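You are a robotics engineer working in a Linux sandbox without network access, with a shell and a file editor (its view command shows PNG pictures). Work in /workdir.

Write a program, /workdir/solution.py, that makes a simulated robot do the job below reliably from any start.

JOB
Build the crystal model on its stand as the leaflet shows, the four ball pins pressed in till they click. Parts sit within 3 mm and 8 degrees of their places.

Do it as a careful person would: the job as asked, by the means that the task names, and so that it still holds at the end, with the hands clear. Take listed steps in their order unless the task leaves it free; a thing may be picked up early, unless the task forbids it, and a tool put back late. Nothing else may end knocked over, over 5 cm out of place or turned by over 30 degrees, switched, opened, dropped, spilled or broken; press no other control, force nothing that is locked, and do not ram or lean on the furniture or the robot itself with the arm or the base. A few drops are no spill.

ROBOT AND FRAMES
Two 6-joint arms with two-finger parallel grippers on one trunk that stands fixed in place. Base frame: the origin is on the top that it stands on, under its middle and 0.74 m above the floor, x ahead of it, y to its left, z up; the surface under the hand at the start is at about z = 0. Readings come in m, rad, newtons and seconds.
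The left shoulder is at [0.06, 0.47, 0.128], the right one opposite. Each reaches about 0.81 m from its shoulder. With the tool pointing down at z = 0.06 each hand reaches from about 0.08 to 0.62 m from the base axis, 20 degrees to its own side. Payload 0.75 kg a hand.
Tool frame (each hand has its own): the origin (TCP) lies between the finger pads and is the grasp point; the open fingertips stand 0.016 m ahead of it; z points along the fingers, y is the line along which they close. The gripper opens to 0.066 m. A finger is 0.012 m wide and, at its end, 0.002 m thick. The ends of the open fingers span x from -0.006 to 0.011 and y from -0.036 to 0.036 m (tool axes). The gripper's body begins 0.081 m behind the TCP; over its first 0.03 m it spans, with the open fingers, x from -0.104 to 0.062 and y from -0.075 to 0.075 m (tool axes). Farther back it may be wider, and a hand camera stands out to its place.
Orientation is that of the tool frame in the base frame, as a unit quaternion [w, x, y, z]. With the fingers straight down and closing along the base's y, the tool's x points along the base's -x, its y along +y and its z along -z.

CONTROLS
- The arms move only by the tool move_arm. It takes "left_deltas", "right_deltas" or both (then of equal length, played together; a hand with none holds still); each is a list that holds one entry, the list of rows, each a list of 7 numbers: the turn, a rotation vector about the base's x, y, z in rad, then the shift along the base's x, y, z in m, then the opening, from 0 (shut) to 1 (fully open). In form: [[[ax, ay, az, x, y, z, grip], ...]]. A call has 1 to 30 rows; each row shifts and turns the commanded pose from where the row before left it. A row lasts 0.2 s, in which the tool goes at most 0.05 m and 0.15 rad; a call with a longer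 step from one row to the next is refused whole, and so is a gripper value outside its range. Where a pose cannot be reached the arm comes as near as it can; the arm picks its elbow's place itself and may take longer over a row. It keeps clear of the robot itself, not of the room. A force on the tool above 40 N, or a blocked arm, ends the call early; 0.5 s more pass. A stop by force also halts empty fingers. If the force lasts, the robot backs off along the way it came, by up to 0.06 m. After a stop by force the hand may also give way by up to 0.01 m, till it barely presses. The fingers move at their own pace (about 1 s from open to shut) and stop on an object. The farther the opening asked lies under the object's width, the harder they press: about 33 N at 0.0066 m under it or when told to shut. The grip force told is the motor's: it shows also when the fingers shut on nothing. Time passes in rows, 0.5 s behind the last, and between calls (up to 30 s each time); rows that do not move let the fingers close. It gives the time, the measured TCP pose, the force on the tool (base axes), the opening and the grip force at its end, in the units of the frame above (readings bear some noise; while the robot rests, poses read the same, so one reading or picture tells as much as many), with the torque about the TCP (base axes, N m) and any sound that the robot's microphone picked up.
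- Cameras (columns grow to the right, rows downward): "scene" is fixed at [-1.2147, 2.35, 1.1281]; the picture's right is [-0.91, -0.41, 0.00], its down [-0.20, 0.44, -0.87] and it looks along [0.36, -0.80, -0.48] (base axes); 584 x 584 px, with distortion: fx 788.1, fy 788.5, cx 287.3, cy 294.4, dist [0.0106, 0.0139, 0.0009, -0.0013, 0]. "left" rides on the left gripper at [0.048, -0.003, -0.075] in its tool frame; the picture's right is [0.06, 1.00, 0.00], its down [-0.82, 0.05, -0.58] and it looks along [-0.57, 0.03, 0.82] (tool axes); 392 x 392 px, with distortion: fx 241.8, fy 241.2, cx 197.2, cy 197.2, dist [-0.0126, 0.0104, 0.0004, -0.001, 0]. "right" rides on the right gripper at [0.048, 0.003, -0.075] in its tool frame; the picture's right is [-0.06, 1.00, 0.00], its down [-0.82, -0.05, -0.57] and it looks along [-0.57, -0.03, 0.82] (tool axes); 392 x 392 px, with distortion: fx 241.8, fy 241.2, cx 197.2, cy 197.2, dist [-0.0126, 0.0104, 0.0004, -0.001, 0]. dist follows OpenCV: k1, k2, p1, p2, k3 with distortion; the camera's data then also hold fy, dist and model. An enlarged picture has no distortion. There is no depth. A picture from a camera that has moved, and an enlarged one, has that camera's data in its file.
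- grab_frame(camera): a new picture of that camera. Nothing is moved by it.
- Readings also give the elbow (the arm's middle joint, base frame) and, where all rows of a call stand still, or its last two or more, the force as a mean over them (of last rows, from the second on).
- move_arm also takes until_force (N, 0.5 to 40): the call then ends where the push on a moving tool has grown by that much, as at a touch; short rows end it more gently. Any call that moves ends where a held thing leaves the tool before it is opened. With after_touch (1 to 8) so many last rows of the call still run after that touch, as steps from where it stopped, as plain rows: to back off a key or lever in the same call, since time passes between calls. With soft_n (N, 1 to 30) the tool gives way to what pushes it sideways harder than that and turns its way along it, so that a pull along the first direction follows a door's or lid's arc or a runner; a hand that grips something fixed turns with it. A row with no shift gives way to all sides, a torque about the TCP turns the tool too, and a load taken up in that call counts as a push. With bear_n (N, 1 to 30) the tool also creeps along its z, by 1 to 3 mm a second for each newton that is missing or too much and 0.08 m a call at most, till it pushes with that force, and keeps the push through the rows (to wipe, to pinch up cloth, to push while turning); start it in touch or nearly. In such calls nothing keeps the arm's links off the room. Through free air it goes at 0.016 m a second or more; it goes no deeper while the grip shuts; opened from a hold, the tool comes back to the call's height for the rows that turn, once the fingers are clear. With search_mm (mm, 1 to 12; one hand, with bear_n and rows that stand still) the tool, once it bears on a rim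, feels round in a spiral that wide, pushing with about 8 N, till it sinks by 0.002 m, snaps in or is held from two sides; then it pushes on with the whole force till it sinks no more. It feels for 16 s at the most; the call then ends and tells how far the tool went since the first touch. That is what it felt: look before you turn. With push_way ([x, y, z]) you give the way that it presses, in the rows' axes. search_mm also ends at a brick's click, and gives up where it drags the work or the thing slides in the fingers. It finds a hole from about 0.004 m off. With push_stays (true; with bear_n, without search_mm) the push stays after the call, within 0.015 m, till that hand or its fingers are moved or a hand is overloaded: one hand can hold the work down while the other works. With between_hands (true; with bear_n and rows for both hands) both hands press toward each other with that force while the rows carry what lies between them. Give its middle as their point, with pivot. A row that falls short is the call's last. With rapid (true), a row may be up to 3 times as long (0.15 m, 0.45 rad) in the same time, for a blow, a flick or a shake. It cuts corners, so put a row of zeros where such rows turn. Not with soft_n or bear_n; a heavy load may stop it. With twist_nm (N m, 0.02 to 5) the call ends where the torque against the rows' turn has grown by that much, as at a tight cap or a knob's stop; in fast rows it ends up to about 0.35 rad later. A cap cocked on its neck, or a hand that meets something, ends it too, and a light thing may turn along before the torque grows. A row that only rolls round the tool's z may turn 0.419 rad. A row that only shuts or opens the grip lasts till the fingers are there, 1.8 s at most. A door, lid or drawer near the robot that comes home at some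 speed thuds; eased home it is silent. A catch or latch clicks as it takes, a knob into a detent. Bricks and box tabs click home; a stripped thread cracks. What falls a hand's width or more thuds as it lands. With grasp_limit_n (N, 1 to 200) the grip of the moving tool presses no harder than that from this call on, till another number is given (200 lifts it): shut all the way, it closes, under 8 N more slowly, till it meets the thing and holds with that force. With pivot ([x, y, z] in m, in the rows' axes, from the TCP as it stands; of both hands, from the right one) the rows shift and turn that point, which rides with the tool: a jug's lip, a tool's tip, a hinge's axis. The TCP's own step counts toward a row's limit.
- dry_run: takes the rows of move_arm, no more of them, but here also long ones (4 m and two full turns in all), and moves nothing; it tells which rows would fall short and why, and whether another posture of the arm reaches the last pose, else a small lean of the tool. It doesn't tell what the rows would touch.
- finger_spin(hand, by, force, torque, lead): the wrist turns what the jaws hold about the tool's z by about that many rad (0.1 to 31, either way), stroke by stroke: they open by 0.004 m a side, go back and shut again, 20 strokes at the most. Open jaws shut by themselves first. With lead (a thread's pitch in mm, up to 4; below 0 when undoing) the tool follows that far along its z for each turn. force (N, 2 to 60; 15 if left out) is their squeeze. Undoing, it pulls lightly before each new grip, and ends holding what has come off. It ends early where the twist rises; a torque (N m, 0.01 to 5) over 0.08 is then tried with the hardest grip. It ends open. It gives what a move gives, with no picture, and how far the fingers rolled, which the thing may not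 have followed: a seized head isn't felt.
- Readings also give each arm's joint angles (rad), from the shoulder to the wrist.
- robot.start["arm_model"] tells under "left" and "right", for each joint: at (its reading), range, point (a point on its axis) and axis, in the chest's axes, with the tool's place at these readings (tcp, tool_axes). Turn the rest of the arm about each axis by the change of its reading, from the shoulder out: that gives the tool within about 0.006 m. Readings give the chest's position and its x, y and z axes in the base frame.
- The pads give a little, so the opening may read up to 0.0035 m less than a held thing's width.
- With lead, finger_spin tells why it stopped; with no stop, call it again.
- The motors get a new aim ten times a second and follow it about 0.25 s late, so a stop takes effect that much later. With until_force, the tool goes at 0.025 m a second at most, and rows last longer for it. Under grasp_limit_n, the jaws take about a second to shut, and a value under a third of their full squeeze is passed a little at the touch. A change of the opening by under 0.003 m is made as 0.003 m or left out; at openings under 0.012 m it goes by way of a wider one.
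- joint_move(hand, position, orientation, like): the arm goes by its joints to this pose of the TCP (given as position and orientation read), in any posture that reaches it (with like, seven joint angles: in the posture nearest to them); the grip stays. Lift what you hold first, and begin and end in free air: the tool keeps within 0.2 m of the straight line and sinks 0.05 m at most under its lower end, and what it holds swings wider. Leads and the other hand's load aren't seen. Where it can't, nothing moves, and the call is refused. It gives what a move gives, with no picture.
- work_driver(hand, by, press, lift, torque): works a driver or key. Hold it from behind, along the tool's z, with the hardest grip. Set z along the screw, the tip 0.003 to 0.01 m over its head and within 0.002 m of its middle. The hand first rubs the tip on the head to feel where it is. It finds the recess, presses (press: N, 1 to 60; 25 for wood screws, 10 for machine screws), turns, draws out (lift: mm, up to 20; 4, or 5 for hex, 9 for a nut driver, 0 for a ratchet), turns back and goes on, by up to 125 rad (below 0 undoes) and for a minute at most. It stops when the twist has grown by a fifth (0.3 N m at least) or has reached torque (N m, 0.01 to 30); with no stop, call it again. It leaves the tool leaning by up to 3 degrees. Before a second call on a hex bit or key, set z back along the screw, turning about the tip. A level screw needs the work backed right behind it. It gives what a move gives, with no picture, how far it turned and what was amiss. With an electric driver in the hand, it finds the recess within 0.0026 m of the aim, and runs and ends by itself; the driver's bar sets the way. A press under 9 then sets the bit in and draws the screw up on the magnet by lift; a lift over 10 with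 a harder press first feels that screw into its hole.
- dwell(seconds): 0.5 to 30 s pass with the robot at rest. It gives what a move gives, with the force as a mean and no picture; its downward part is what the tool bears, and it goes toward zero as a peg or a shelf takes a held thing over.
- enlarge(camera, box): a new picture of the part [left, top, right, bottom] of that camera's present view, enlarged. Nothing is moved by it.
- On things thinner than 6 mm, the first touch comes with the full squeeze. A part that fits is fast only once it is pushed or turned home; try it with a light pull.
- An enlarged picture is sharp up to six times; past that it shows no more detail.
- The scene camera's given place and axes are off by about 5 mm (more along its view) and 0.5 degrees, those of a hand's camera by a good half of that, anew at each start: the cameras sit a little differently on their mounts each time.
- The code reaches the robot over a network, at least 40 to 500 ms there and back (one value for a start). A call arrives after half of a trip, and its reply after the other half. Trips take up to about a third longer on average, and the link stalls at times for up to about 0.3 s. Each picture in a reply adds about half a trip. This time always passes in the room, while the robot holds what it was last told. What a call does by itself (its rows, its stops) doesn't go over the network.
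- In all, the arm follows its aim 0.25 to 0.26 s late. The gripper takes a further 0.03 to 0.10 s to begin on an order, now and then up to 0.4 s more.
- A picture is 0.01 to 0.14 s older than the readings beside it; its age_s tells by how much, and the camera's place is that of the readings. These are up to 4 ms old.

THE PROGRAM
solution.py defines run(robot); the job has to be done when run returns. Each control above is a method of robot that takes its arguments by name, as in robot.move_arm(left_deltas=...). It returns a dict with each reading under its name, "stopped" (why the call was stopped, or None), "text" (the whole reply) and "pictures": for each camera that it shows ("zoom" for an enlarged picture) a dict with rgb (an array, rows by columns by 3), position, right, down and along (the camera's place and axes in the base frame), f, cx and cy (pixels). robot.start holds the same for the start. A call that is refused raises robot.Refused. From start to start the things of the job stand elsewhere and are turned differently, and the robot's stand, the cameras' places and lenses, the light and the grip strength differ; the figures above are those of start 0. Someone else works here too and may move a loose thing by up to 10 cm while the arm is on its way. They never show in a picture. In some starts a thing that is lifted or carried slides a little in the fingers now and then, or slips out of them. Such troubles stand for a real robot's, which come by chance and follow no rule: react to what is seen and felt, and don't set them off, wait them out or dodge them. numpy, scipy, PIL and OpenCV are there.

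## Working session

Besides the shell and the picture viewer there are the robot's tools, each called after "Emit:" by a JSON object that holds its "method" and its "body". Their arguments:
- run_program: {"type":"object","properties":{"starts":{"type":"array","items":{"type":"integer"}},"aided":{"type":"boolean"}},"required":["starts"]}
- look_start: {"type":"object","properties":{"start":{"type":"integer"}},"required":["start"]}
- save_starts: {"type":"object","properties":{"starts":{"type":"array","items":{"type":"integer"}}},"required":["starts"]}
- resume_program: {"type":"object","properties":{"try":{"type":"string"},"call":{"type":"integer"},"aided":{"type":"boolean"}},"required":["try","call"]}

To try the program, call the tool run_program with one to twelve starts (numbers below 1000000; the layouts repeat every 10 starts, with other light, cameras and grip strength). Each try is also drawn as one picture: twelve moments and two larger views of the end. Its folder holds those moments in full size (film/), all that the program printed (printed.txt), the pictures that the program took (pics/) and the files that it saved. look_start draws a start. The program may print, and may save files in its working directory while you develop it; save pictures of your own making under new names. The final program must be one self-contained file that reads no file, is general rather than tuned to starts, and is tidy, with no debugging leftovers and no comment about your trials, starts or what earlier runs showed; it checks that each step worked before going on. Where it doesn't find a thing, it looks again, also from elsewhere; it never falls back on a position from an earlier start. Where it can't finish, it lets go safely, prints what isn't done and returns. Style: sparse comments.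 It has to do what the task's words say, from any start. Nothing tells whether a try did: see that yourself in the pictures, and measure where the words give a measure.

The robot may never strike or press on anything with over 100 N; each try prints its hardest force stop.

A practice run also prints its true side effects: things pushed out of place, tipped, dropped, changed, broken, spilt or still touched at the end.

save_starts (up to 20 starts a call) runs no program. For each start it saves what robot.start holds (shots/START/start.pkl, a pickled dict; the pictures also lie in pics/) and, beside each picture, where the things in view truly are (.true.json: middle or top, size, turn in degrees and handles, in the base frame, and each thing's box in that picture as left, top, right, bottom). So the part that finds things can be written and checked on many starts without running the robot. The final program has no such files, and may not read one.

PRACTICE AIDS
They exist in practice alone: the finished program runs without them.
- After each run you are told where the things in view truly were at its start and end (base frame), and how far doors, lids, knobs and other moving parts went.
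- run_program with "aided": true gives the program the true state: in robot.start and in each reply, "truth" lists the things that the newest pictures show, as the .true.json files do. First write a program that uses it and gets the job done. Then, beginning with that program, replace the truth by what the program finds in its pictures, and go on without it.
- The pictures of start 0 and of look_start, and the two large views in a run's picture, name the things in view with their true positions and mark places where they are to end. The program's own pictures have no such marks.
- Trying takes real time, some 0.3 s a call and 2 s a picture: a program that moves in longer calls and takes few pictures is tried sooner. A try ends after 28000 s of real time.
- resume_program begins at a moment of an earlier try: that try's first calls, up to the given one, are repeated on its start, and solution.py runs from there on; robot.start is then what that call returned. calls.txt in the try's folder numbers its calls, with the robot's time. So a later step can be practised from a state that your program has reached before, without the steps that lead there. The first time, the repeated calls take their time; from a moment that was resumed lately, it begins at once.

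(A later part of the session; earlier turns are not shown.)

```bash
cd /workdir && cat src/g_plan.py
```

```text
# ---------------------------------------------------------------- planning

def tool_turns():
    leans = [np.sin(lean) * circle(n) - np.cos(lean) * UP
             for lean, n in ((1e-6, 1), (0.17, 8), (0.34, 12), (0.5, 16), (0.65, 20), (0.79, 24))]
    rolls = about(2, np.arange(24) * np.pi / 12) @ np.diag([-1.0, 1, -1])
    return (swing(-UP, np.concatenate(leans))[:, None] @ rolls).reshape(-1, 3, 3)


TURNS = tool_turns()
FLIP = np.diag([1.0, -1, -1, 1])
CRUISE, BACK_OFF, LIFT, HOVER = 0.172, 0.045, 0.04, 0.016
LEAST_ROOM, RELEASE_PLAY = 0.002, 0.009
PRESS_GAP, PRESSED = 0.008, np.array([PAD_X, 0, 0.0305])  # the opening, and the ball's place under the fingertips

Goal = namedtuple("Goal", "T rise fall")  # a part's resting pose, the height it comes from, how far it may slide down
Grasp = namedtuple("Grasp", "cost tool gap hold")
Plan = namedtuple("Plan", "cost arm grasp goal T fall")


def strain(q):
    return np.sum(np.exp((Q_LOW - q).clip(None, 0) / 0.08) + np.exp((q - Q_HIGH).clip(None, 0) / 0.08), -1)


def lean_cost(T):
    return (angle(T[..., :3, 2], -UP) / 0.8) ** 2


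def crowding(room):
    return np.where(room < LEAST_ROOM, np.inf, (np.clip(0.007 - room, 0, None) / 0.0025) ** 2)


def backed(T, distance):
    return shifted(T, -distance * T[..., :3, 2])


def grip_choices(part):
    """Tool orientations with their gripped points, and what speaks against each."""
    kind, axis, closing = part.kind, part.T[:3, 2], TURNS[:, :, 1]
    if isinstance(kind, Bead):
        R = TURNS[np.abs(closing @ axis) < 0.5]
        unseen = np.arccos(np.abs(R @ unit(LENS) @ axis)) - 0.7
        return R, np.tile(part.place, (len(R), 1)), 8 * (R[:, :, 1] @ axis) ** 2 + 2 * unseen.clip(0, 0.6)
    if kind is FRAME:
        bars = np.repeat(apply(part.T, SOCKETS), len(TURNS), 0)
        R, across = np.tile(TURNS, (4, 1, 1)), unit(bars - part.place)
        square, points = across * np.sign(np.sum(across * R[:, :, 1], 1) + 1e-9)[:, None], bars
    else:
        R, square = TURNS, unit(closing - np.outer(closing @ axis, axis))
        points = part.place - np.outer(np.sign(R[:, :, 2] @ axis), axis) * (kind.foot - 0.011) * kind.flips
    near = angle(R[:, :, 1], square) < 0.15
    if kind is PIN:
        near &= R[:, :, 0] @ axis < 0.05
    return swing(R[near, :, 1], square[near]) @ R[near], points[near], np.zeros(near.sum())


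def grasps(bench, arm, part):
    R, points, base_cost = grip_choices(part)
    kind, solids, own = part.kind, bench.solids(part), part_solids(part.kind, part.T)
    best, tools, gaps = np.full(len(R), np.inf), pose(points, R), np.zeros(len(R))
    for depth, shallow in ((0.003, 0), (0.006, 0.15), (0.009, 0.9), (0.0115, 3), (0.0135, 8)):
        T = pose(points - R @ [PAD_X, 0, depth], R)
        q, usable = arm.joints_for(np.array([T, backed(T, 0.02), backed(T, BACK_OFF), shifted(T, LIFT * UP)]))
        for play, narrow in ((0.018, 0), (0.009, 1)):
            cost = base_cost + shallow + narrow + lean_cost(T) + strain(q).max(0)
            i = np.flatnonzero(usable.all(0) & (cost < best))
            room = clearance(hand_spheres(arm, q[:, i], kind.width + play), solids, 0.008).min(0)
            fouls = clearance(hand_spheres(arm, q[0, i], kind.width + 0.003), own, 0.002) < 0
            cost = cost[i] + crowding(room - fouls)
            i, cost = i[cost < best[i]], cost[cost < best[i]]
            best[i], tools[i], gaps[i] = cost, T[i], kind.width + play
    holds = inv(tools) @ part.T
    if kind.flips:
        holds[holds[:, 2, 2] > 0] @= FLIP
    return [Grasp(*values) for values in zip(best, tools, gaps, holds) if np.isfinite(values[0])]


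def best_plan(bench, arm, kind, grasp_list, goals):
    """The cheapest way to bring a part, in one of these grasps, to one of these goals; None if there is none."""
    if not grasp_list:
        return None
    n = 4 if kind is FRAME else 24
    rests = np.array([goal.T for goal in goals])[:, None] @ flat(0, 0, np.arange(n) * 2 * np.pi / n)
    holds = inv(np.array([grasp.hold for grasp in grasp_list]))
    g, s, y = np.nonzero(np.einsum("syi,gi->gsy", rests[..., 2, :3], holds[:, :3, 2]) < -0.58)
    tools = rests[s, y] @ holds[g]
    rises, falls = np.array([goal[1:] for goal in goals])[s].T
    costs = np.array([grasp.cost for grasp in grasp_list])[g] + lean_cost(tools)
    order, solids, best = np.argsort(costs), bench.solids(), None

    def column(i, heights):
        return arm.joints_for(shifted(tools[i], heights[..., None] * UP))

    def room_at(q):
        return clearance(hand_spheres(arm, q, kind.width + RELEASE_PLAY), solids, 0.012) - 0.003

    for i in np.array_split(order, len(order) // 1500 + 1):
        if not len(i) or best and costs[i[0]] > best.cost - 0.3:
            break
        q, usable = column(i, np.array([falls[i], rises[i]]))
        i, q = i[usable.all(0)], q[:, usable.all(0)]
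        rough = costs[i] + strain(q).max(0) + crowding(room_at(q[0]))
        i = i[np.argsort(rough)[:min(80, np.isfinite(rough).sum())]]
        if not len(i):
            continue
        heights = np.linspace(rises[i], 0, 14)
        q, usable = column(i, heights)
        total = costs[i] + np.maximum.accumulate(strain(q) + crowding(room_at(q) * usable)) + (heights / 0.06) ** 2
        total[heights > falls[i] + 1e-6] = np.inf
        level, j = np.unravel_index(total.argmin(), total.shape)
        if total[level, j] < (best.cost if best else np.inf):
            k = i[j]
            best = Plan(total[level, j], arm, grasp_list[g[k]], goals[s[k]], rests[s[k], y[k]], heights[level, j])
    return best


def resting_goals(bench, kind, giver, taker, hold=None):
    """Poses on the bare table, within reach of both arms, from which the taker can best grip a part."""
    x, y = np.meshgrid(np.arange(0.04, 0.47, 0.015), np.arange(-0.36, 0.37, 0.015))
    spots, size = np.c_[x.ravel(), y.ravel(), np.zeros(x.size)], max(kind.ball, kind.stem)
    away = np.arctan2(*(spots - taker.shoulder).T[1::-1])
    if hold is not None:
        hanging = FLIP @ pose(R=hold[:3, :3])
        spheres = placed(hanging, kind.spheres())
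        rests = [flat(*spots.T[:2], away + np.pi, (spheres[:, 3] - spheres[:, 2]).max()) @ hanging]
    elif kind is PIN:
        rests = [flat(*spots.T[:2], away + turn, size) @ pose(R=about(1, -1.41)) for turn in (-0.8, -0.35, 0.35, 0.8)]
    else:
        rests = [flat(*spots.T[:2], away + turn, kind.foot) for turn in ((0.4, -0.4) if kind is FRAME else (0,))]
    rests = np.concatenate(rests)
    room = clearance(placed(shifted(rests, UP), kind.spheres()), [(shifted(T, UP), *rest) for T, *rest in bench.solids()], 0.05)
    cost = np.where(room < 0.012, np.inf, ((0.05 - room) / 0.03) ** 2)
    cost += (np.clip(0.22 - norm(rests[:, :2, 3] - bench.stand[:2, 3]), 0, None) / 0.08) ** 2
    for arm in (giver, taker):
        cost += ((norm(rests[:, :2, 3] - arm.shoulder[:2]) - 0.38) / 0.13) ** 2
    for _ in range(8):
        T = rests[cost.argmin()]
        if np.isfinite(cost.min()):
            yield Goal(T, LIFT, 0.0)
        cost[(norm(rests[:, :3, 3] - T[:3, 3]) < 0.05) & (norm(rests[:, :3, 1] - T[:3, 1]) < 0.3)] = np.inf


def pressing_pose(bench, arms, pin):
    """An arm and a tool pose that set both fingertips on top of a pin's ball."""
    R, options = TURNS[TURNS[:, 2, 2] < -0.9], []
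    T = pose(pin.place - R @ PRESSED, R)
    for rank, arm in enumerate(arms):
        q, usable = arm.joints_for(np.array([T, shifted(T, 0.03 * UP)]))
        room = clearance(hand_spheres(arm, q[0], PRESS_GAP), bench.solids(pin)) * usable.all(0)
        cost = rank + 8 * lean_cost(T) + 2 * strain(q).max(0) + crowding(room - 0.005) + 0.1 * norm(q[0] - arm.q)
        options.append((cost.min(), rank, arm, T[cost.argmin()]))
    if not np.isfinite(min(options)[0]):
        raise Halt("the pin cannot be reached from above")
    return min(options)[2:]


def viewpoint(bench, arm, X, distances, penalty, pitches=(0.2, 0.38)):
    """Joint readings from which the hand's camera has X in plain view; penalty rates the directions from X."""
    rays = [about(0, side) @ about(1, -pitch) @ UP for pitch in pitches for side in (-0.33, 0, 0.33)
            if pitch < 0.25 or not side and not arm.held]
    spots = np.array([LENS + distance * ray for distance in distances for ray in rays])
    R = np.repeat(TURNS[::2], len(spots), 0)
    T = pose(X - (R @ np.tile(spots, (len(TURNS[::2]), 1))[..., None])[..., 0], R)
    q, usable = arm.joints_for(T)
    usable &= T[:, 2, 3] > CRUISE + 0.012
    q, eyes, solids = q[usable], apply(T[usable], LENS), bench.solids()
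    cost = penalty(unit(eyes - X)) + 5 * norm(eyes - X) + 2 * strain(q) + norm((q - arm.q) * [1, 1, 1, 0.5, 0.5, 0.3])
    for i in np.array_split(np.argsort(cost), len(cost) // 40 + 1):
        spheres = hand_spheres(arm, q[i], arm.gap, True)
        sight = X + unit(eyes[i] - X)[:, None] * np.linspace(0.085, 0.25, 20)[:, None]
        plain = clearance(np.insert(sight, 3, 0.012, -1), bench.fixtures) > 0
        good = plain & (clearance(spheres, solids) > 0.02) & ((spheres[..., 2] - spheres[..., 3]).min(1) > CRUISE - 0.005)
        if good.any():
            return q[i[good.argmax()]]
    raise Halt("there is no viewpoint")


def route(bench, arm, goal):
    """Joint readings that lead to the goal well clear of everything: up, across and down."""
    solids, gap, rng = bench.solids(), max(arm.gap, arm.grip * FULL_GAP), np.random.default_rng(0)

    def raised(q, level):
        spheres, T = hand_spheres(arm, q, gap, True), arm.tool_at(q)
        rise = level - (spheres[:, 2] - spheres[:, 3]).min()
        if rise < 0.004:
            return q
        inward = unit((arm.shoulder - T[:3, 3]) * [1, 1, 0])
        options = arm.joints_for(shifted(T, rise * (UP + np.outer([0, 0.3, 0.6, 1, 1.5], inward))))[0]
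        return options[np.argmax(options[:, 2] > Q_LOW[2])].clip(Q_LOW, Q_HIGH)

    def spare_room(path):
        spheres = hand_spheres(arm, between([arm.q, *path], 30), gap, True)
        room = clearance(spheres, solids)
        run = np.r_[0, np.cumsum(norm(np.diff(spheres[..., :3], axis=0)).max(1))]
        needed = np.minimum(np.minimum(room[0] + 0.08 * run, room[-1] + 0.08 * (run[-1] - run)) - 0.004, 0.018)
        return (room - needed).min(), room.min() - min(room[0] - 0.002, room[-1] - 0.002, 0.005)

    def candidates():
        if np.abs(goal - arm.q).max() < 0.25:
            yield [goal]
        for level in (CRUISE, CRUISE + 0.025, CRUISE + 0.06):
            yield [raised(arm.q, level), raised(goal, level), goal]
        for _ in range(150):
            ends = [raised(q, rng.uniform(0.08, 0.24)) for q in (arm.q, goal)]
            knots = np.array([ends[0], raised(np.mean(ends, 0), rng.uniform(0.18, 0.26)), ends[1]])
            yield [*(knots + rng.normal(size=(3, 6)) * rng.uniform(0, 0.2, (3, 1))).clip(Q_LOW, Q_HIGH), goal]

    rated = []
    for path in candidates():
        spare, least = spare_room(path)
        if spare > 0:
            return path
        rated += [(spare, path)] * bool(least > 0)
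    if not rated:
        raise Halt("there is no clear way")
    return max(rated, key=lambda entry: entry[0])[1]
```

```bash
cd /workdir && for s in 50 51 53 58; do echo "== $s"; grep -c . runs/013_start$s/notes.txt; grep HALT runs/013_start$s/notes.txt | sed 's/^.*HALT//' | sort | uniq -c; done; cat dev/rec.py; head -c 1500 runs/013_start53/notes.txt
```

```text
== 50
524
      3  a part has gone from its place
     30  no way was found to take a black tube to the stand
      1  the black tube did not go on
      1  the fingers missed the green bead
      1  the green bead is no longer where it was
      1  the right arm fell short
== 51
1031
      1  a green bead could not be made out
     18  no way was found to take a ball pin to the stand
      1  the grey spindle did not go on
== 53
685
     10  a part has gone from its place
      1  a red bead could not be made out
      3  the black tube did not go on
      1  the red bead is no longer where it was
      2  the stand was not where it had been
== 58
570
      2  a part has gone from its place
     16  no way was found to take a ball pin to the stand
      1  the fingers missed the ball pin
      1  the green bead did not go on
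      1  the stand was not where it had been


import pickle, time, traceback
np.set_printoptions(precision=2, suppress=True, linewidth=250)
NOTES, KEPT, REC = [], [], [None]
def note(*a, keep=None):
    r = REC[0]
    NOTES.append(f"{r.n if r else 0} " + ' '.join(f'{x:.3g}' if isinstance(x, (float, np.floating)) else ' '.join(str(x).split()) for x in a))
    if keep: KEPT.append((r.n if r else 0, keep[0], keep[1] and keep[1].name, keep[2], [(v.n, v.T) for v in keep[3]]))
_init = View.__init__
def _view_init(s, *a):
    _init(s, *a); s.n = REC[0].n if REC[0] else 0
View.__init__ = _view_init
class Rec:
    def __init__(s, robot):
        s.r = robot; s.start = robot.start; s.Refused = robot.Refused; s.log = [('start', {}, s.pack(robot.start))]; s.n = 0; REC[0] = s
    def pack(s, r):
        r = dict(r); r['pictures'] = {k: dict(p, rgb=None) for k, p in r.get('pictures', {}).items()}
        return r
    def __getattr__(s, name):
        def f(**kw):
            r = getattr(s.r, name)(**kw); s.n += 1
            s.log.append((name, kw, s.pack(r)))
            extra = [l for l in r['text'].split('\n') if not l.startswith(('left_', 'right_', 'clock', 'chest')) and 'allow a turn' not in l and 'mean' not in l]
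            if name not in ('enlarge', 'dry_run') and (extra or r['stopped']): note('   CALL', extra)
            return r
        return f
def run(robot):
    robot = Rec(robot); t = time.time(); b = Builder(robot)
    try: main(b)
    except Exception: note(traceback.format_exc()); print(traceback.format_exc()[-300:])
    print('fitted', len(b.bench.fitted), 'cpu', round(time.process_time()), 'wall', round(time.time() - t), 'halts', sum('HALT' in n or 'MISSING' in n for n in NOTES))
    open('notes.txt', 'w').write('\n'.join(NOTES) + '\n')
    state = dict(arms={a.side: (a.cal, a.origin, a.cast) for a in b.arms}, stand=b.bench.stand, fixtures=b.bench.fixtures,
                 loose=[(p.kind.name, p.T) for p in b.bench.loose], fitted=[(p.kind.name, p.T) for p in b.bench.fitted])
    pickle.dump((robot.log, KEPT, state), open('log.pkl', 'wb'))
def main(b):
    try: b.build()
    except Halt as h: print('STOPPED', h); note('STOPPED', h)
    b.withdraw()
30 stand 0.84 169 {'brass': 43, 'wood': 67, 'light': 32} [ 4.66 7.23 7.58 2.73 -3.38 -0.81]
32 stand 0.826 190 {'brass': 55, 'wood': 81, 'light': 21} [ 1.67 2.2 0.23 -0.96 -0.41 0.76]
34 stand 0.853 224 {'brass': 66, 'wood': 89, 'light': 36} [ 1.93 4.18 -0.92 0.99 0.44 -0.27]
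37 stand 0.865 170 {'brass': 55, 'wood': 64, 'light': 28} [ 0.16 0.73 2.31 0.66 -0.14 0.04]
39 stand 0.862 174 {'brass': 49, 'wood': 67, 'light': 34} [ 0.43 1.83 -1.08 -0.38 -0.01 0.78]
68 stand 0.811 169 {'brass': 44, 'wood': 67, 'light': 26} [ 6.35 3.66 43.57 -0.54 2.45 3.88]
70 stand 0.899 208 {'brass': 55, 'wood': 87, 'light': 45} [-0.37 3.2 -0.97 -0.36 0.22 0.45]
72 stand 0.945 200 {'brass': 63, 'wood': 89, 'light': 37} [ 2.43 -1.52 1.35 -0.15 0.08 0.88]
75 stand 0.866 172 {'brass': 55, 'wood': 67, 'light': 27} [ 1.27 1.52 1.56 -0.37 -0.21 0.44]
77 stand 0.806 144 {'brass': 52, 'wood': 42, 'light': 22} [-0.04 0.72 -0.76 -0.06 0.07 0.24]
80 stand 0.845 168 {'brass': 43, 'wood': 67, 'light': 32} [ 0.61 -0.2 0.72 0.13 -0.17 -0.01]
81 align [28.85 9.02 16.03]
81 red ball [0.29 0.26 0.02] 0.0396
81 stock {'green bead': 2, 'red bead': 1, 'black tube': 4, 'ball pin': 4, 'white frame': 1}
81 red ball [ 0.21 -0.25 0.01] 0.239
81 red ball [ 0.3 -0.28 0.02] 0.222
81 red ball [ 0.19 -0.32 0.01] 0.226
81 red ball [ 0.23 -0.36 0.02] 0.237
81 stock {'green bead': 2, 'red bead': 1}
81 ==== red bead 1
85 inspect red bead [292.1 256.71 21.99] [ 0. -0. 1.] 0.617
85 shaft [-0.41 -0.91 0.09] 0.0873
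85 bore [-0.02 0. 1. 
```

```bash
cd /workdir && cat src/c_xkit.py src/f_bench.py
```

```text
# ---------------------------------------------------------------- the kit

CORNERS = circle(4) * 0.05 * np.sqrt(2)
SOCKETS = heading(np.arange(4) * np.pi / 2) * 0.05
CENTRE = np.zeros((1, 3))
RODS = np.r_[CORNERS, CENTRE]
TRAY_TOP, DECK, SOCKET_TOP, ROD_TOP = 0.009, 0.024, 0.0265, 0.151
G = dict(bar=.003, eye=.008, ebore=.005, fz=.004, bz=.004)


def beaded(a, b, radius, spacing):
    n = int(norm(np.subtract(b, a)) / spacing) + 2
    return np.c_[np.linspace(a, b, n), np.full(n, radius)]


class Kind:
    """A sort of part: a ball, a stem or both, reaching down to its foot."""
    flips = True

    def __init__(self, name, layer, count, foot, ball=0.0, stem=0.0, support=0.55):
        self.name, self.layer, self.count, self.foot, self.ball, self.stem = name, layer, count, foot, ball, stem
        self.width, self.support = 2 * (stem or ball), support

    def spheres(self):
        reach = (self.foot - 0.6 * self.stem) * UP
        stem = beaded(-reach, reach * self.flips, self.stem, 0.005) if self.stem else NOTHING
        return np.r_[[[0, 0, 0, self.ball]], stem]


class Bead(Kind):
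    def marks(self):
        """The edges that tell its axis, for an eye on the side of +x and +z."""
        return [ring("dark", self.foot * UP, 0.00466, 18), ring("dark", (self.foot - 0.00135) * UP, 0.0035, 14)]

    def outline(self, eye):
        side = np.sign(eye[2])
        marks = self.marks() if side * unit(eye - side * self.foot * UP)[2] > 0.35 else []
        return [limb(self.layer, eye, self.ball, 0.88)] + turned(marks, toward(eye, side * UP))


class Sleeve(Kind):
    def outline(self, eye):
        lines = flanks(self.layer, eye, self.stem, -self.foot, self.foot, 24) + ends(self.layer, eye, self.stem, self.foot)
        if self.ball:
            lines = [shown(line, eye, np.array([[0, 0, 0, 1.05 * self.ball]])) for line in lines]
            lines.append(shown(limb(self.layer, eye, self.ball, n=40), eye, self.spheres()[1:] * [1, 1, 1, 1.15]))
        return lines


class Pin(Kind):
    flips = False

    def marks(self):
        top, bottom, tip, eye = -0.0606, -0.0637, -0.0766, heading(0)
        return [ring("any", top * UP, 0.0055, 20, keep=lambda out: out @ eye > -0.75),
                ring("any", bottom * UP, 0.0055, 20, keep=lambda out: out @ eye > 0),
                ring("any", tip * UP, self.stem, 12, keep=lambda out: out @ eye > 0),
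                *flanks("any", eye, self.stem, top + 0.007, -0.018, 8),
                *flanks("any", eye, self.stem, tip + 0.001, tip + 0.006, 3)]

    def outline(self, eye):
        ball = np.array([[0, 0, 0, 1.05 * self.ball]])
        return [limb("red", eye, self.ball, 0.95)] + [shown(line, eye, ball) for line in turned(self.marks(), toward(eye, UP))]


class Frame(Kind):
    def spheres(self):
        bars = [beaded(a, b, 0.0045, 0.006) for a, b in zip(CORNERS, np.roll(CORNERS, 1, 0))]
        return np.concatenate([np.c_[CORNERS, [0.008] * 4], *bars])

    def outline(self, eye):
        lines, up = [], np.sign(eye[2]) * UP
        for middle in SOCKETS:
            along = 0.8 * np.cross(UP, middle)
            for out in unit([middle, -middle]):
                edge = middle + G['bar'] * out
                edge = edge + G['bz'] * up * (1 if out @ (eye - edge) < 0 else -1)
                lines.append(line("white", edge - along, edge + along, out, 14))
        for c in CORNERS:
            lines.append(ring("white", c + G['fz'] * up, G['eye'], 24, keep=lambda out: (out @ unit(c) > -0.3) & (out @ (eye - c) < 0)))
            lines.append(ring("white", c - G['fz'] * up, G['eye'], 24, keep=lambda out: (out @ unit(c) > 0.3) & (out @ (eye - c) > 0)))
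        return lines


GREEN = Bead("green bead", "green", 8, 0.016, ball=0.017)
RED = Bead("red bead", "red", 2, 0.0137, ball=0.015)
SPINDLE = Sleeve("grey spindle", "grey", 1, 0.0363, ball=0.012, stem=0.0065)
TUBE = Sleeve("black tube", "dark", 4, 0.03, stem=0.007, support=0.72)
PIN = Pin("ball pin", "red", 4, 0.078, ball=0.015, stem=0.00287)
PIN.width = 0.03
FRAME = Frame("white frame", "white", 1, 0.004, stem=0.003)
KINDS = GREEN, RED, SPINDLE, TUBE, PIN, FRAME
RADIUS = {"green": GREEN.ball, "red": RED.ball}
STEPS = [(RED, CENTRE, 0.04), (SPINDLE, CENTRE, 0.09), (GREEN, CORNERS, 0.04), (PIN, SOCKETS, 0.09),
         (TUBE, CORNERS, 0.086), (RED, CENTRE, 0.14), (FRAME, CENTRE, 0.12), (GREEN, CORNERS, 0.14)]


def deck_outline(eye):
    sockets = [ring("brass", c + SOCKET_TOP * UP, 0.00617, keep=lambda out: out @ unit(eye - c) < 0.12)
               for c in np.r_[SOCKETS, CENTRE]]
    return sockets + slab("wood", eye, 0.075, 0.075, DECK)


def stand_outline(eye):
    return deck_outline(eye) + [ring("light", c + 0.15 * UP, 0.0029) for c in RODS]


def tray_outline(eye):
    return slab("warm", eye, 0.1352, 0.1252, TRAY_TOP)


def leaflet_outline(eye):
    left, up, foot = np.array([0, 0.206, 0]), np.array([0.064, 0, 0.2]), 0.004 * UP
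    sides = [line("white", foot + side, foot + side + up, unit(side)) for side in (left, -left)]
    return sides + [line("white", foot - 0.95 * left, foot + 0.95 * left, -unit(up), 32)]


def plate_outline(eye):
    return [line("grey", *apply(flat(0, 0, yaw), [[0.1024, -0.03, 0.012], [0.1024, 0.03, 0.012]]), heading(yaw), 8)
            for yaw in np.arange(8) * np.pi / 4 if heading(yaw) @ eye > 0]


# ---------------------------------------------------------------- the bench

def lattice(xs, ys, zs, radius):
    return [[x, y, z, radius] for x in xs for y in ys for z in zs]


def finger_spheres():
    for z in (0.0155, 0.011, 0.005, -0.002, -0.011, -0.022, -0.036, -0.052, -0.07):
        radius = 0.001 + 0.13 * (0.016 - z)
        wide = 0.0053 + 0.262 * (0.016 - z) - 0.8 * radius
        yield from lattice(PAD_X + np.array([-wide, 0, wide]), [radius], [z], radius)


PAD_X = 0.003
LENS = np.array([0.048, 0, -0.075])
FINGER = np.array(list(finger_spheres()))
PALM = np.array(lattice((-0.017, 0.002, 0.021), np.linspace(-0.064, 0.064, 9), [-0.093], 0.014)
                + lattice([0], (-0.015, 0.015), (-0.13, -0.17), 0.036)
                + lattice((-0.047, -0.07, -0.093), (-0.01, 0.01), (-0.112, -0.138), 0.018)
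                + [[0.052, 0, -0.083, 0.016]])
PEGS = np.array([[x, y, 0] for x in (-0.095, -0.03, 0.035) for y in (0.093, 0.031, -0.031, -0.093)][:-1])


def placed(T, spheres):
    centres = apply(T, spheres[:, :3])
    return np.concatenate([centres, np.broadcast_to(spheres[:, 3:], centres.shape[:-1] + (1,))], -1)


def hand_spheres(arm, q, gap, loaded=False):
    """Spheres that cover the hand and the forearm at these joint readings."""
    finger = FINGER + [0, gap / 2, 0, 0]
    load = [placed(arm.hold, arm.held.spheres())] if loaded and arm.held else []
    T, joints, _ = arm.chain(q + arm.bend(q))
    shares = np.linspace(0, 0.6, 5)[:, None]
    forearm = apply(arm.base(), joints[..., 3:4, :] * (1 - shares) + joints[..., 2:3, :] * shares)
    forearm = np.concatenate([forearm, np.full(forearm.shape[:-1] + (1,), 0.04)], -1)
    hand = placed(arm.base() @ T, np.concatenate([finger, finger * [1, -1, 1, 1], PALM, *load]))
    return np.concatenate([hand, forearm], -2)


def solid(T, centre, half=(0, 0, 0), radius=0.0):
    """A box with rounded edges; it also serves as a ball or a rod."""
    return T @ pose(centre), np.array(half, float), radius


def part_solids(kind, T):
    if kind is FRAME:
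        bars = [solid(T, c, np.abs(np.cross(UP, c)) + [0, 0, 0.001], 0.003) for c in SOCKETS]
        return bars + [solid(T, c, (0.004, 0.004, 0), 0.004) for c in CORNERS]
    top = (kind.foot - kind.stem) * kind.flips
    bottom, square = kind.stem - kind.foot, 0.3 * kind.stem
    stem = solid(T, (top + bottom) / 2 * UP, square + (top - bottom) / 2 * UP, kind.stem - square)
    return [solid(T, (0, 0, 0), radius=kind.ball)] * (kind.ball > 0) + [stem] * (kind.stem > 0)


def clearance(spheres, solids, enough=0.03):
    """The room that each set of spheres has from the table and the solids."""
    every = spheres.reshape(-1, 4)
    room = np.minimum(every[:, 2] - every[:, 3] + 0.0015, enough)
    low, high = (np.ascontiguousarray((every[:, :3] + s * (every[:, 3:] + enough)).T) for s in (-1, 1))
    for T, half, radius in solids:
        centre, extent = T[:3, 3], np.abs(T[:3, :3]) @ half + radius
        near = np.flatnonzero((low[2] < centre[2] + extent[2]) & (low[1] < centre[1] + extent[1])
                              & (high[1] > centre[1] - extent[1]) & (low[0] < centre[0] + extent[0])
                              & (high[0] > centre[0] - extent[0]))
        beyond = np.abs((every[near, :3] - centre) @ T[:3, :3]) - half
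        distance = norm(beyond.clip(0)) + beyond.max(1).clip(None, 0) - radius - every[near, 3]
        room[near] = np.minimum(room[near], distance)
    return room.reshape(spheres.shape[:-1]).min(-1)


class Part:
    def __init__(self, kind, T, setbacks=0):
        self.kind, self.T, self.setbacks, self.doubted_by = kind, T, setbacks, None

    @property
    def place(self):
        return self.T[:3, 3]


class Bench:
    """What is known of the things on the table. Fitted parts are kept in the stand's frame."""

    def __init__(self):
        self.stand, self.loose, self.fitted = None, [], []
        self.furniture = {"mast": [solid(np.eye(4), (-0.005, 0, 0.2), (0, 0, 0.2), 0.055)]}

    @property
    def fixtures(self):
        return sum(self.furniture.values(), [])

    def set_arm(self, side, T):
        plate = [solid(T @ flat(0, 0, k * np.pi / 4), (0, 0, 0), (0.1025, 0.0425, 0.018)) for k in range(4)]
        self.furniture["arm", side] = plate + [solid(T, (0, 0, 0.07), (0, 0, 0.05), 0.07)]

    def set_tray(self, side, T):
        """The beads' tray on the left has pegs; the other has a rack and two rests."""
        if side == "left":
            fittings = [solid(T, peg, (0, 0, 0.021), 0.0028) for peg in PEGS]
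        else:
            fittings = [solid(T, (x, -0.035, 0), (0.005, 0.07, 0.0165)) for x in (0.017, 0.073)]
            fittings.append(solid(T, (-0.1, -0.027, 0), (0.015, 0.089, 0.0255)))
        self.furniture["tray", side] = fittings + [solid(T, (0, 0, 0), (0.135, 0.125, TRAY_TOP - 0.0015))]

    def set_leaflet(self, T):
        self.furniture["leaflet"] = [solid(T @ pose(R=about(1, 0.3)), (0.04, 0, 0.15), (0.042, 0.212, 0.16)),
                                     solid(T, (0.1, 0, 0), (0.08, 0.212, 0.06))]

    def on_stand(self):
        return [Part(part.kind, self.stand @ part.T) for part in self.fitted]

    def solids(self, without=None):
        solids = self.fixtures + [solid(self.stand, (0, 0, 0), (0.075, 0.075, DECK - 0.001))]
        solids += [solid(self.stand, rod, (0, 0, ROD_TOP - 0.003), 0.003) for rod in RODS]
        for part in self.loose + self.on_stand():
            if part is not without:
                solids += part_solids(part.kind, part.T)
        return solids

    def blockers(self, but_at=None, arm=None):
        """Spheres for whatever may hide an edge, leaving out the part at one place."""
        parts = self.loose + self.on_stand() + ([Part(arm.held, arm.tool() @ arm.hold)] if arm and arm.held else [])
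        spheres = [placed(part.T, part.kind.spheres()) for part in parts
                   if but_at is None or norm(part.place - but_at) > 0.012]
        return np.concatenate([NOTHING, *spheres]) + [0, 0, 0, 0.0015]

    def missing(self, kind):
        return kind.count - sum(part.kind is kind for part in self.loose + self.fitted)

    def could_lie_at(self, X):
        taken = any(norm(part.place - X) < 0.018 and part.kind is not FRAME for part in self.loose + self.on_stand())
        highest = ROD_TOP if norm(X[:2] - self.stand[:2, 3]) < 0.08 else 0.1
        return (not taken and -0.1 < X[0] < 0.68 and abs(X[1]) < 0.72 and X[2] < highest
                and clearance(np.array([[*X, 0]]), self.fixtures) > 0.004)

    def threaded(self, part):
        """Whether a loose part is on a rod or in a socket, where it cannot simply be picked up."""
        x = apply(inv(self.stand), part.place)
        holds = SOCKETS if part.kind is PIN else CENTRE if part.kind is FRAME else RODS
        return norm(x[:2] - holds[:, :2]).min() < 0.006 and (part.kind is not PIN or x[2] > 0.08)

    def move_stand(self, T):
        self.stand = flat(*planar(T))
        for fitted in self.on_stand():
            self.loose = [part for part in self.loose if norm(part.place - fitted.place) > 0.012]

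    def review_balls(self, views, least=2):
        """Brings the loose beads and pins up to date with these pictures."""
        for colour, level in BALL_LEVELS.items():
            known = [part for part in self.loose if part.kind.layer == colour]
            for part in known:
                dots = part.place + 0.009 * circle(8)
                shares = [np.mean(sample(view.layer(colour), view.project(dots)) > level) for view in views
                          if view.sees(view.project(dots)).all()]
                if len(shares) > 1 and max(shares) < 0.4:
                    self.loose.remove(part)
            for centre, sightings in locate_balls(views, colour):
                same = [part for part in known if part in self.loose and norm(part.place - centre) < 0.018]
                if same and sightings >= least:
                    same[0].T = pose(centre, same[0].T[:3, :3])
                elif sightings >= least and self.could_lie_at(centre):
                    self.loose.append(self.ball_part(views, colour, centre))

    def ball_part(self, views, colour, centre):
        if colour == "red":
            axis, score = shaft_of(views, centre, self.blockers(centre))
            note('red ball', centre, score)  #D
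            if score > 0.125:
                return Part(PIN, pointing(centre, axis))
        return Part(RED if colour == "red" else GREEN, pose(centre))

    def look_for(self, kind, views, low, high):
        """Adds the spindles, tubes or frame that these pictures show, as far as any are missing."""
        if kind is FRAME:
            guesses = list(frame_guesses(views, low, high))
        else:
            guesses = [sleeve_at(views, kind, X, self.blockers()) for X in sleeve_guesses(views, kind, low, high)
                       if self.could_lie_at(X + 0.02 * UP)]
        guesses += [self.stand @ pose(seat) for step, places, z in STEPS if step is kind for seat in places + z * UP]
        fits = [Fit(kind.outline, T, facing(views, T[:3, 3]), [0.1] * 3 + [0.004] * 3, 0.004, self.blockers())
                for T in guesses]
        for fit in sorted(fits, key=lambda fit: -fit.support):
            if fit.support > kind.support and self.missing(kind) > 0 and self.could_lie_at(fit.T[:3, 3]):
                self.loose.append(Part(kind, fit.T))
```

View /workdir/runs/013_start53/film.png

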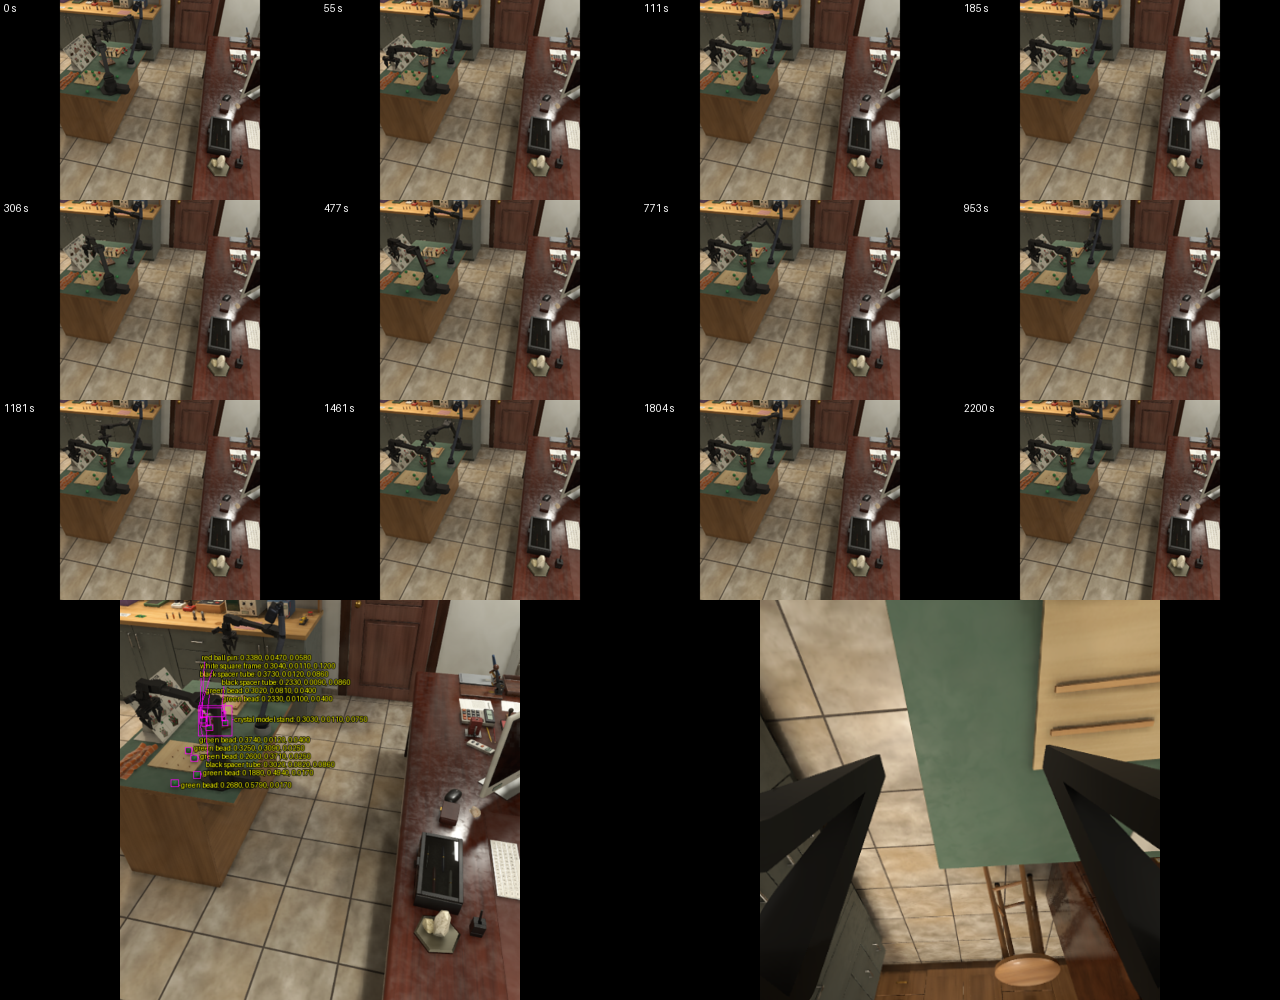

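```bash
cd /workdir && grep -n "==== black tube 4" runs/013_start53/notes.txt | head -1; awk '/==== black tube 4/{f=1} f' runs/013_start53/notes.txt | grep -v -E "inspect|bore|shaft|red ball|stock" | cut -c1-170 | head -130
```

```text
361:562 ==== black tube 4
562 ==== black tube 4
567 refused grasp [ 1.34 1.02 0.64 -0.64 1.14 -1.9 ]
568 refused grasp [1.17 0.95 0.67 0.03 1.03 0.15]
569 refused grasp [ 1.32 0.87 0.93 -0.63 0.91 -1.97]
570 plan right 0.361 9.13e-05 lean 0.0262 [-0. 0. -1.] [ 3.02 -0. 22. ] 0.032 [ 0.31 -0.05 0.09] 0
573 last look 0.724 [-2.98 1.71 -0. 0.22 0.22 -0.06]
576 gripped 12.6 [-3.89 5.77 1.85 -0.41 0.49 -1.47] [-3.4 -3.3 1. ]
577 ==== black tube 4
578 held fit 1 35 [1. 1. 0.39 0.52 0.42 0.3 0.26]
578 hold True [ 13.35 -10.9 -0.02 -0.09 -0.35 -1.91]
580 held fit 0.774 31 [0.77 0.81 0.77 0.64 0.32 0.12 0.28]
580 hold True [-12.21 -74.46 -0.3 -0.83 0.4 -1.15]
581 hover stand 0.737 99 {'brass': 4, 'wood': 35, 'light': 34} [ 0.25 0.62 1.6 -0.17 0.25 -0.06]
586 held fit 0.889 36 [0.66 0.69 0.89 0.36 0.35 0.12 0.3 ]
586 hold True [ 8.04 74.04 0.18 0.83 -0.06 1.3 ]
591 held fit 0.771 35 [0.77 0.7 0.35 0.4 0.29 0.2 0.3 ]
591 hold True [-2.83 2.15 -0.01 0.05 0.45 0.38]
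593 held fit 0.829 35 [0.82 0.79 0.51 0.48 0.29 0.14 0.3 ]
593 hold True [-0.65 -3.48 -0.03 0.43 -0.39 -0.35]
593 entered [[ 0.46 -0.26 -13.09]] [ 8.9 14.8 5.9]
594 down 0.00854 [-2.83 -4.01 -6.21 -0.72 -0.17 10.54] [0. 3.2 5. ]
597 seated 0.908 76 [-0.85 -1.2 0. 0.81 -0.14 -0.26]
597 ==== black tube 3
602 refused grasp [ 1.27 0.84 0.87 -0.04 0.95 0.28]
603 refused grasp [ 1.18 0.86 0.83 0.3 1. -0.44]
605 plan right 0.363 0.000147 lean 0.0426 [ 0. -0. -1.] [ 2.91 0. 22. ] 0.032 [0.23 0.02 0.09] 0
608 last look 0.724 [-8.59 -2.99 0. 0.04 0.16 -0.57]
611 gripped 12.6 [-3.56 -2.15 0.78 -0.02 -0.35 0.11] [3.3 1.8 7.8]
612 ==== black tube 3
613 held fit 0.97 33 [0.97 0.84 0.33 0.48 0.35 0.2 0.29]
613 hold True [ 0.42 -4.39 0. -0.32 0.1 -0.47]
615 held fit 0.946 37 [0.89 0.97 0.82 0.36 0.14 0.23 0.25]
615 hold True [ 4.45 -54.46 0.28 1.39 0.09 2.02]
616 hover stand 0.927 41 {'wood': 34, 'light': 4} [ 0.04 -0.29 -2.47 0.54 0.1 -0.02]
619 held fit 0.795 39 [0.79 0.5 0.57 0.44 0.17 0.2 0.28]
619 hold True [-3.54 7.79 -0.19 -0.06 -0.18 0.01]
621 held fit 0.8 35 [0.78 0.66 0.44 0.2 0.3 0.31 0.28]
621 hold True [-3.57 -5.91 -0.22 -0.34 0.02 0.59]
621 entered [[ -0.18 0.72 -13.46]] [ 7.3 22.4 6.8]
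622 down 0 [ 2.2 -3. -0.32 1.26 -0.41 1.4 ] [-0.8 -7.1 0.4]
625 seated 0.882 76 [-1.02 -0.92 -0. -0.14 -0.45 -0.44]
625 ==== black tube 2
630 refused grasp [ 1.03 0.94 0.72 0.29 0.87 -0.32]
631 plan right 0.697 0.17 lean 18.9 [-0.32 -0. -0.95] [ 9.09 0. 21. ] 0.032 [0.38 0.02 0.09] 0
635 last look 0.882 [ 1.66 -1.78 0.01 0.46 0.09 -0.2 ]
638 gripped 12.6 [-6.05 -0.65 1.46 0.47 -1.33 -0.81] [1.4 3.4 5.4]
639 ==== black tube 2
640 held fit 0.957 46 [0.94 0.94 0.96 0.52 0.33 0.51 0.33]
640 hold True [ -3.97 -29.89 1.61 1.41 0.16 -0.35]
642 held fit 0.864 44 [0.8 0.7 0.87 0.63 0.26 0.49 0.28]
642 hold True [ 4.13 65.14 -1.27 -2.02 -0.07 0.83]
643 hover stand 0.765 68 {'brass': 5, 'wood': 22, 'light': 25} [-0.16 0.16 0.15 -0.37 -0.12 0.19]
647 held fit 0.933 45 [0.93 0.77 0.96 0.68 0.39 0.59 0.31]
647 hold True [-1.9 5.15 0.94 -0. 0.07 0.54]
649 held fit 0.911 45 [0.91 0.81 0.91 0.76 0.35 0.64 0.22]
649 hold True [-1.32 -9.14 0.87 0.37 -0.36 -0.43]
649 entered [[ 0.03 -0.74 -7.08]] [12.7 18.7 6.1]
650 down 0 [ 4.25 -4.19 -0.47 0.92 -1.1 0.65] [ 0. -1.5 3.4]
653 seated 0.939 66 [-0.49 0.48 -0. -0.2 -1.95 -0.72]
653 ==== black tube 1
659 plan right 1.1 0.379 lean 28.2 [ 0.47 -0. -0.88] [-5.93 0. 19.77] 0.032 [0.3 0.09 0.09] 0
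663 last look 0.75 [ 9.67 7.94 -0.01 0.36 0.05 0.44]
666 gripped 12.8 [-2.78 2.15 -2.76 -0.32 -0.7 -1.83] [4.7 1.4 4.9]
667 ==== black tube 1
668 held fit 0.4 10 [0.4 0.44 0.4 0.95 0.21 0.11 0.24]
668 hold False [0. 0. 0. 0. 0. 0.]
669 held fit 0.4 10 [0.4 0.19 0.27 0.15 0.11 0.13 0.05]
669 hold False [0. 0. 0. 0. 0. 0.]
671 stand 0.93 128 {'brass': 18, 'wood': 46, 'light': 55} [ 0.91 -0.62 -11.52 0.37 -1.06 0.16]
672 held fit 0.4 11 [0.4 0.4 0.36 0.93 0.24 0.04 0.39]
672 hold False [0. 0. 0. 0. 0. 0.]
673 held fit 0.36 11 [0.36 0.08 0.36 0.12 0.21 0.16 0.2 ]
673 hold False [0. 0. 0. 0. 0. 0.]
674 held fit 0.4 11 [0.4 0.4 0.36 0.52 0.32 0.04 0.39]
674 hold False [0. 0. 0. 0. 0. 0.]
676 held fit 0.4 10 [0.4 0.4 0.4 0.32 0.24 0.2 0.18]
676 hold False [0. 0. 0. 0. 0. 0.]
678 put down [ 0.07 -0.09 0.03] [-1.38 -2.58 0.22 0.58 0.42 -0.46] [0.3 1.1 5.5]
680 ==== black tube 1
685 refused grasp [1.46 0.83 0.87 0.26 1.47 1.44]
686 refused grasp [1.4 0.77 1.01 0.45 1.35 1.58]
687 refused grasp [ 1.41 0.77 1. 0.45 1.36 -1.55]
688 refused grasp [ 1.41 0.85 0.85 0.43 1.5 -1.76]
689 refused grasp [1.4 0.85 0.85 0.43 1.5 1.38]
690 refused grasp [1.46 0.88 0.76 0.26 1.57 1.19]
691 refused grasp [1.34 0.78 1.04 0.62 1.35 1.47]
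692 refused grasp [ 1.35 0.77 1.03 0.62 1.35 -1.66]
693 refused grasp [ 1.36 0.88 0.83 0.59 1.54 -1.81]
694 refused grasp [1.35 0.89 0.83 0.59 1.54 1.32]
695 refused grasp [ 1.31 0.76 1.1 0.77 1.31 -1.73]
696 refused grasp [1.3 0.77 1.11 0.77 1.31 1.4 ]
697 refused grasp [ 1.31 0.67 1.28 0.81 1.12 -1.62]
698 refused grasp [ 1.31 0.92 0.82 0.73 1.58 -1.86]
699 refused grasp [1.3 0.92 0.81 0.73 1.58 1.28]
700 refused grasp [ 1.28 0.66 1.36 0.99 1.07 -1.75]
701 refused grasp [ 1.27 0.79 1.12 0.92 1.33 -1.83]
702 refused grasp [1.35 0.66 1.23 0.63 1.14 1.67]
703 refused grasp [ 1.27 0.96 0.8 0.86 1.62 -1.89]
704 refused grasp [1.27 0.97 0.79 0.86 1.62 1.24]
705 refused grasp [ 1.29 0.57 1.51 1.05 0.9 -1.67]
706 refused grasp [ 1.36 0.66 1.22 0.62 1.15 -1.45]
707 refused grasp [ 1.47 0.82 0.85 0.26 1.49 -1.7 ]
708 refused grasp [1.29 0.54 1.58 1.08 0.82 1.48]
709 plan right 1.11 0.378 lean 28.2 [ 0.47 -0. -0.88] [-5.99 0. 19.74] 0.032 [0.3 0.09 0.09] 0
712 last look 0.816 [ 0.78 -0.1 0. -0.26 0.76 -0.34]
715 gripped 12.8 [-0.85 1.21 -3.42 0.15 -0.06 -0.73] [1.6 2.7 5.1]
716 ==== black tube 1
717 held fit 0.44 11 [0.4 0.4 0.44 0.36 0.21 0.2 0.18]
717 hold False [0. 0. 0. 0. 0. 0.]
718 held fit 0.4 11 [0.4 0.1 0.24 0. 0. 0. 0.05]
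718 hold False [0. 0. 0. 0. 0. 0.]
720 stand 0.958 118 {'brass': 15, 'wood': 59, 'light': 39} [-1.04 -1.78 -1.54 0.07 -0.21 0.22]
721 held fit 0.28 11 [0.4 0.4 0.61 0.56 0.28 0.06 0.07]
721 hold False [0. 0. 0. 0. 0. 0.]
722 held fit 0.172 29 [0.04 0.11 0.08 0.06 0. 0.08 0.05]
722 hold False [0. 0. 0. 0. 0. 0.]
723 held fit 0.32 11 [0.4 0.4 0.59 0.56 0.28 0.08 0.04]
723 hold False [0. 0. 0. 0. 0. 0.]
725 held fit 0.4 10 [0.36 0.4 0.36 0.32 0.24 0.2 0.18]
725 hold False [0. 0. 0. 0. 0. 0.]
727 put down [ 0.07 -0.09 0.03] [-1.84 0.11 2.93 -0.18 0.1 -0.18] [-0.1 0.6 5. ]
729 ==== black tube 1
734 refused grasp [1.4 0.77 1.01 0.45 1.35 1.58]
735 refused grasp [1.46 0.82 0.87 0.26 1.47 1.44]
736 refused grasp [ 1.41 0.84 0.86 0.43 1.5 -1.75]
737 refused grasp [1.4 0.85 0.85 0.43 1.5 1.38]
738 refused grasp [ 1.41 0.77 1. 0.45 1.35 -1.55]
739 refused grasp [1.46 0.88 0.76 0.26 1.56 1.19]
740 refused grasp [ 1.35 0.77 1.03 0.62 1.35 -1.66]
741 refused grasp [1.34 0.77 1.04 0.62 1.34 1.47]
```

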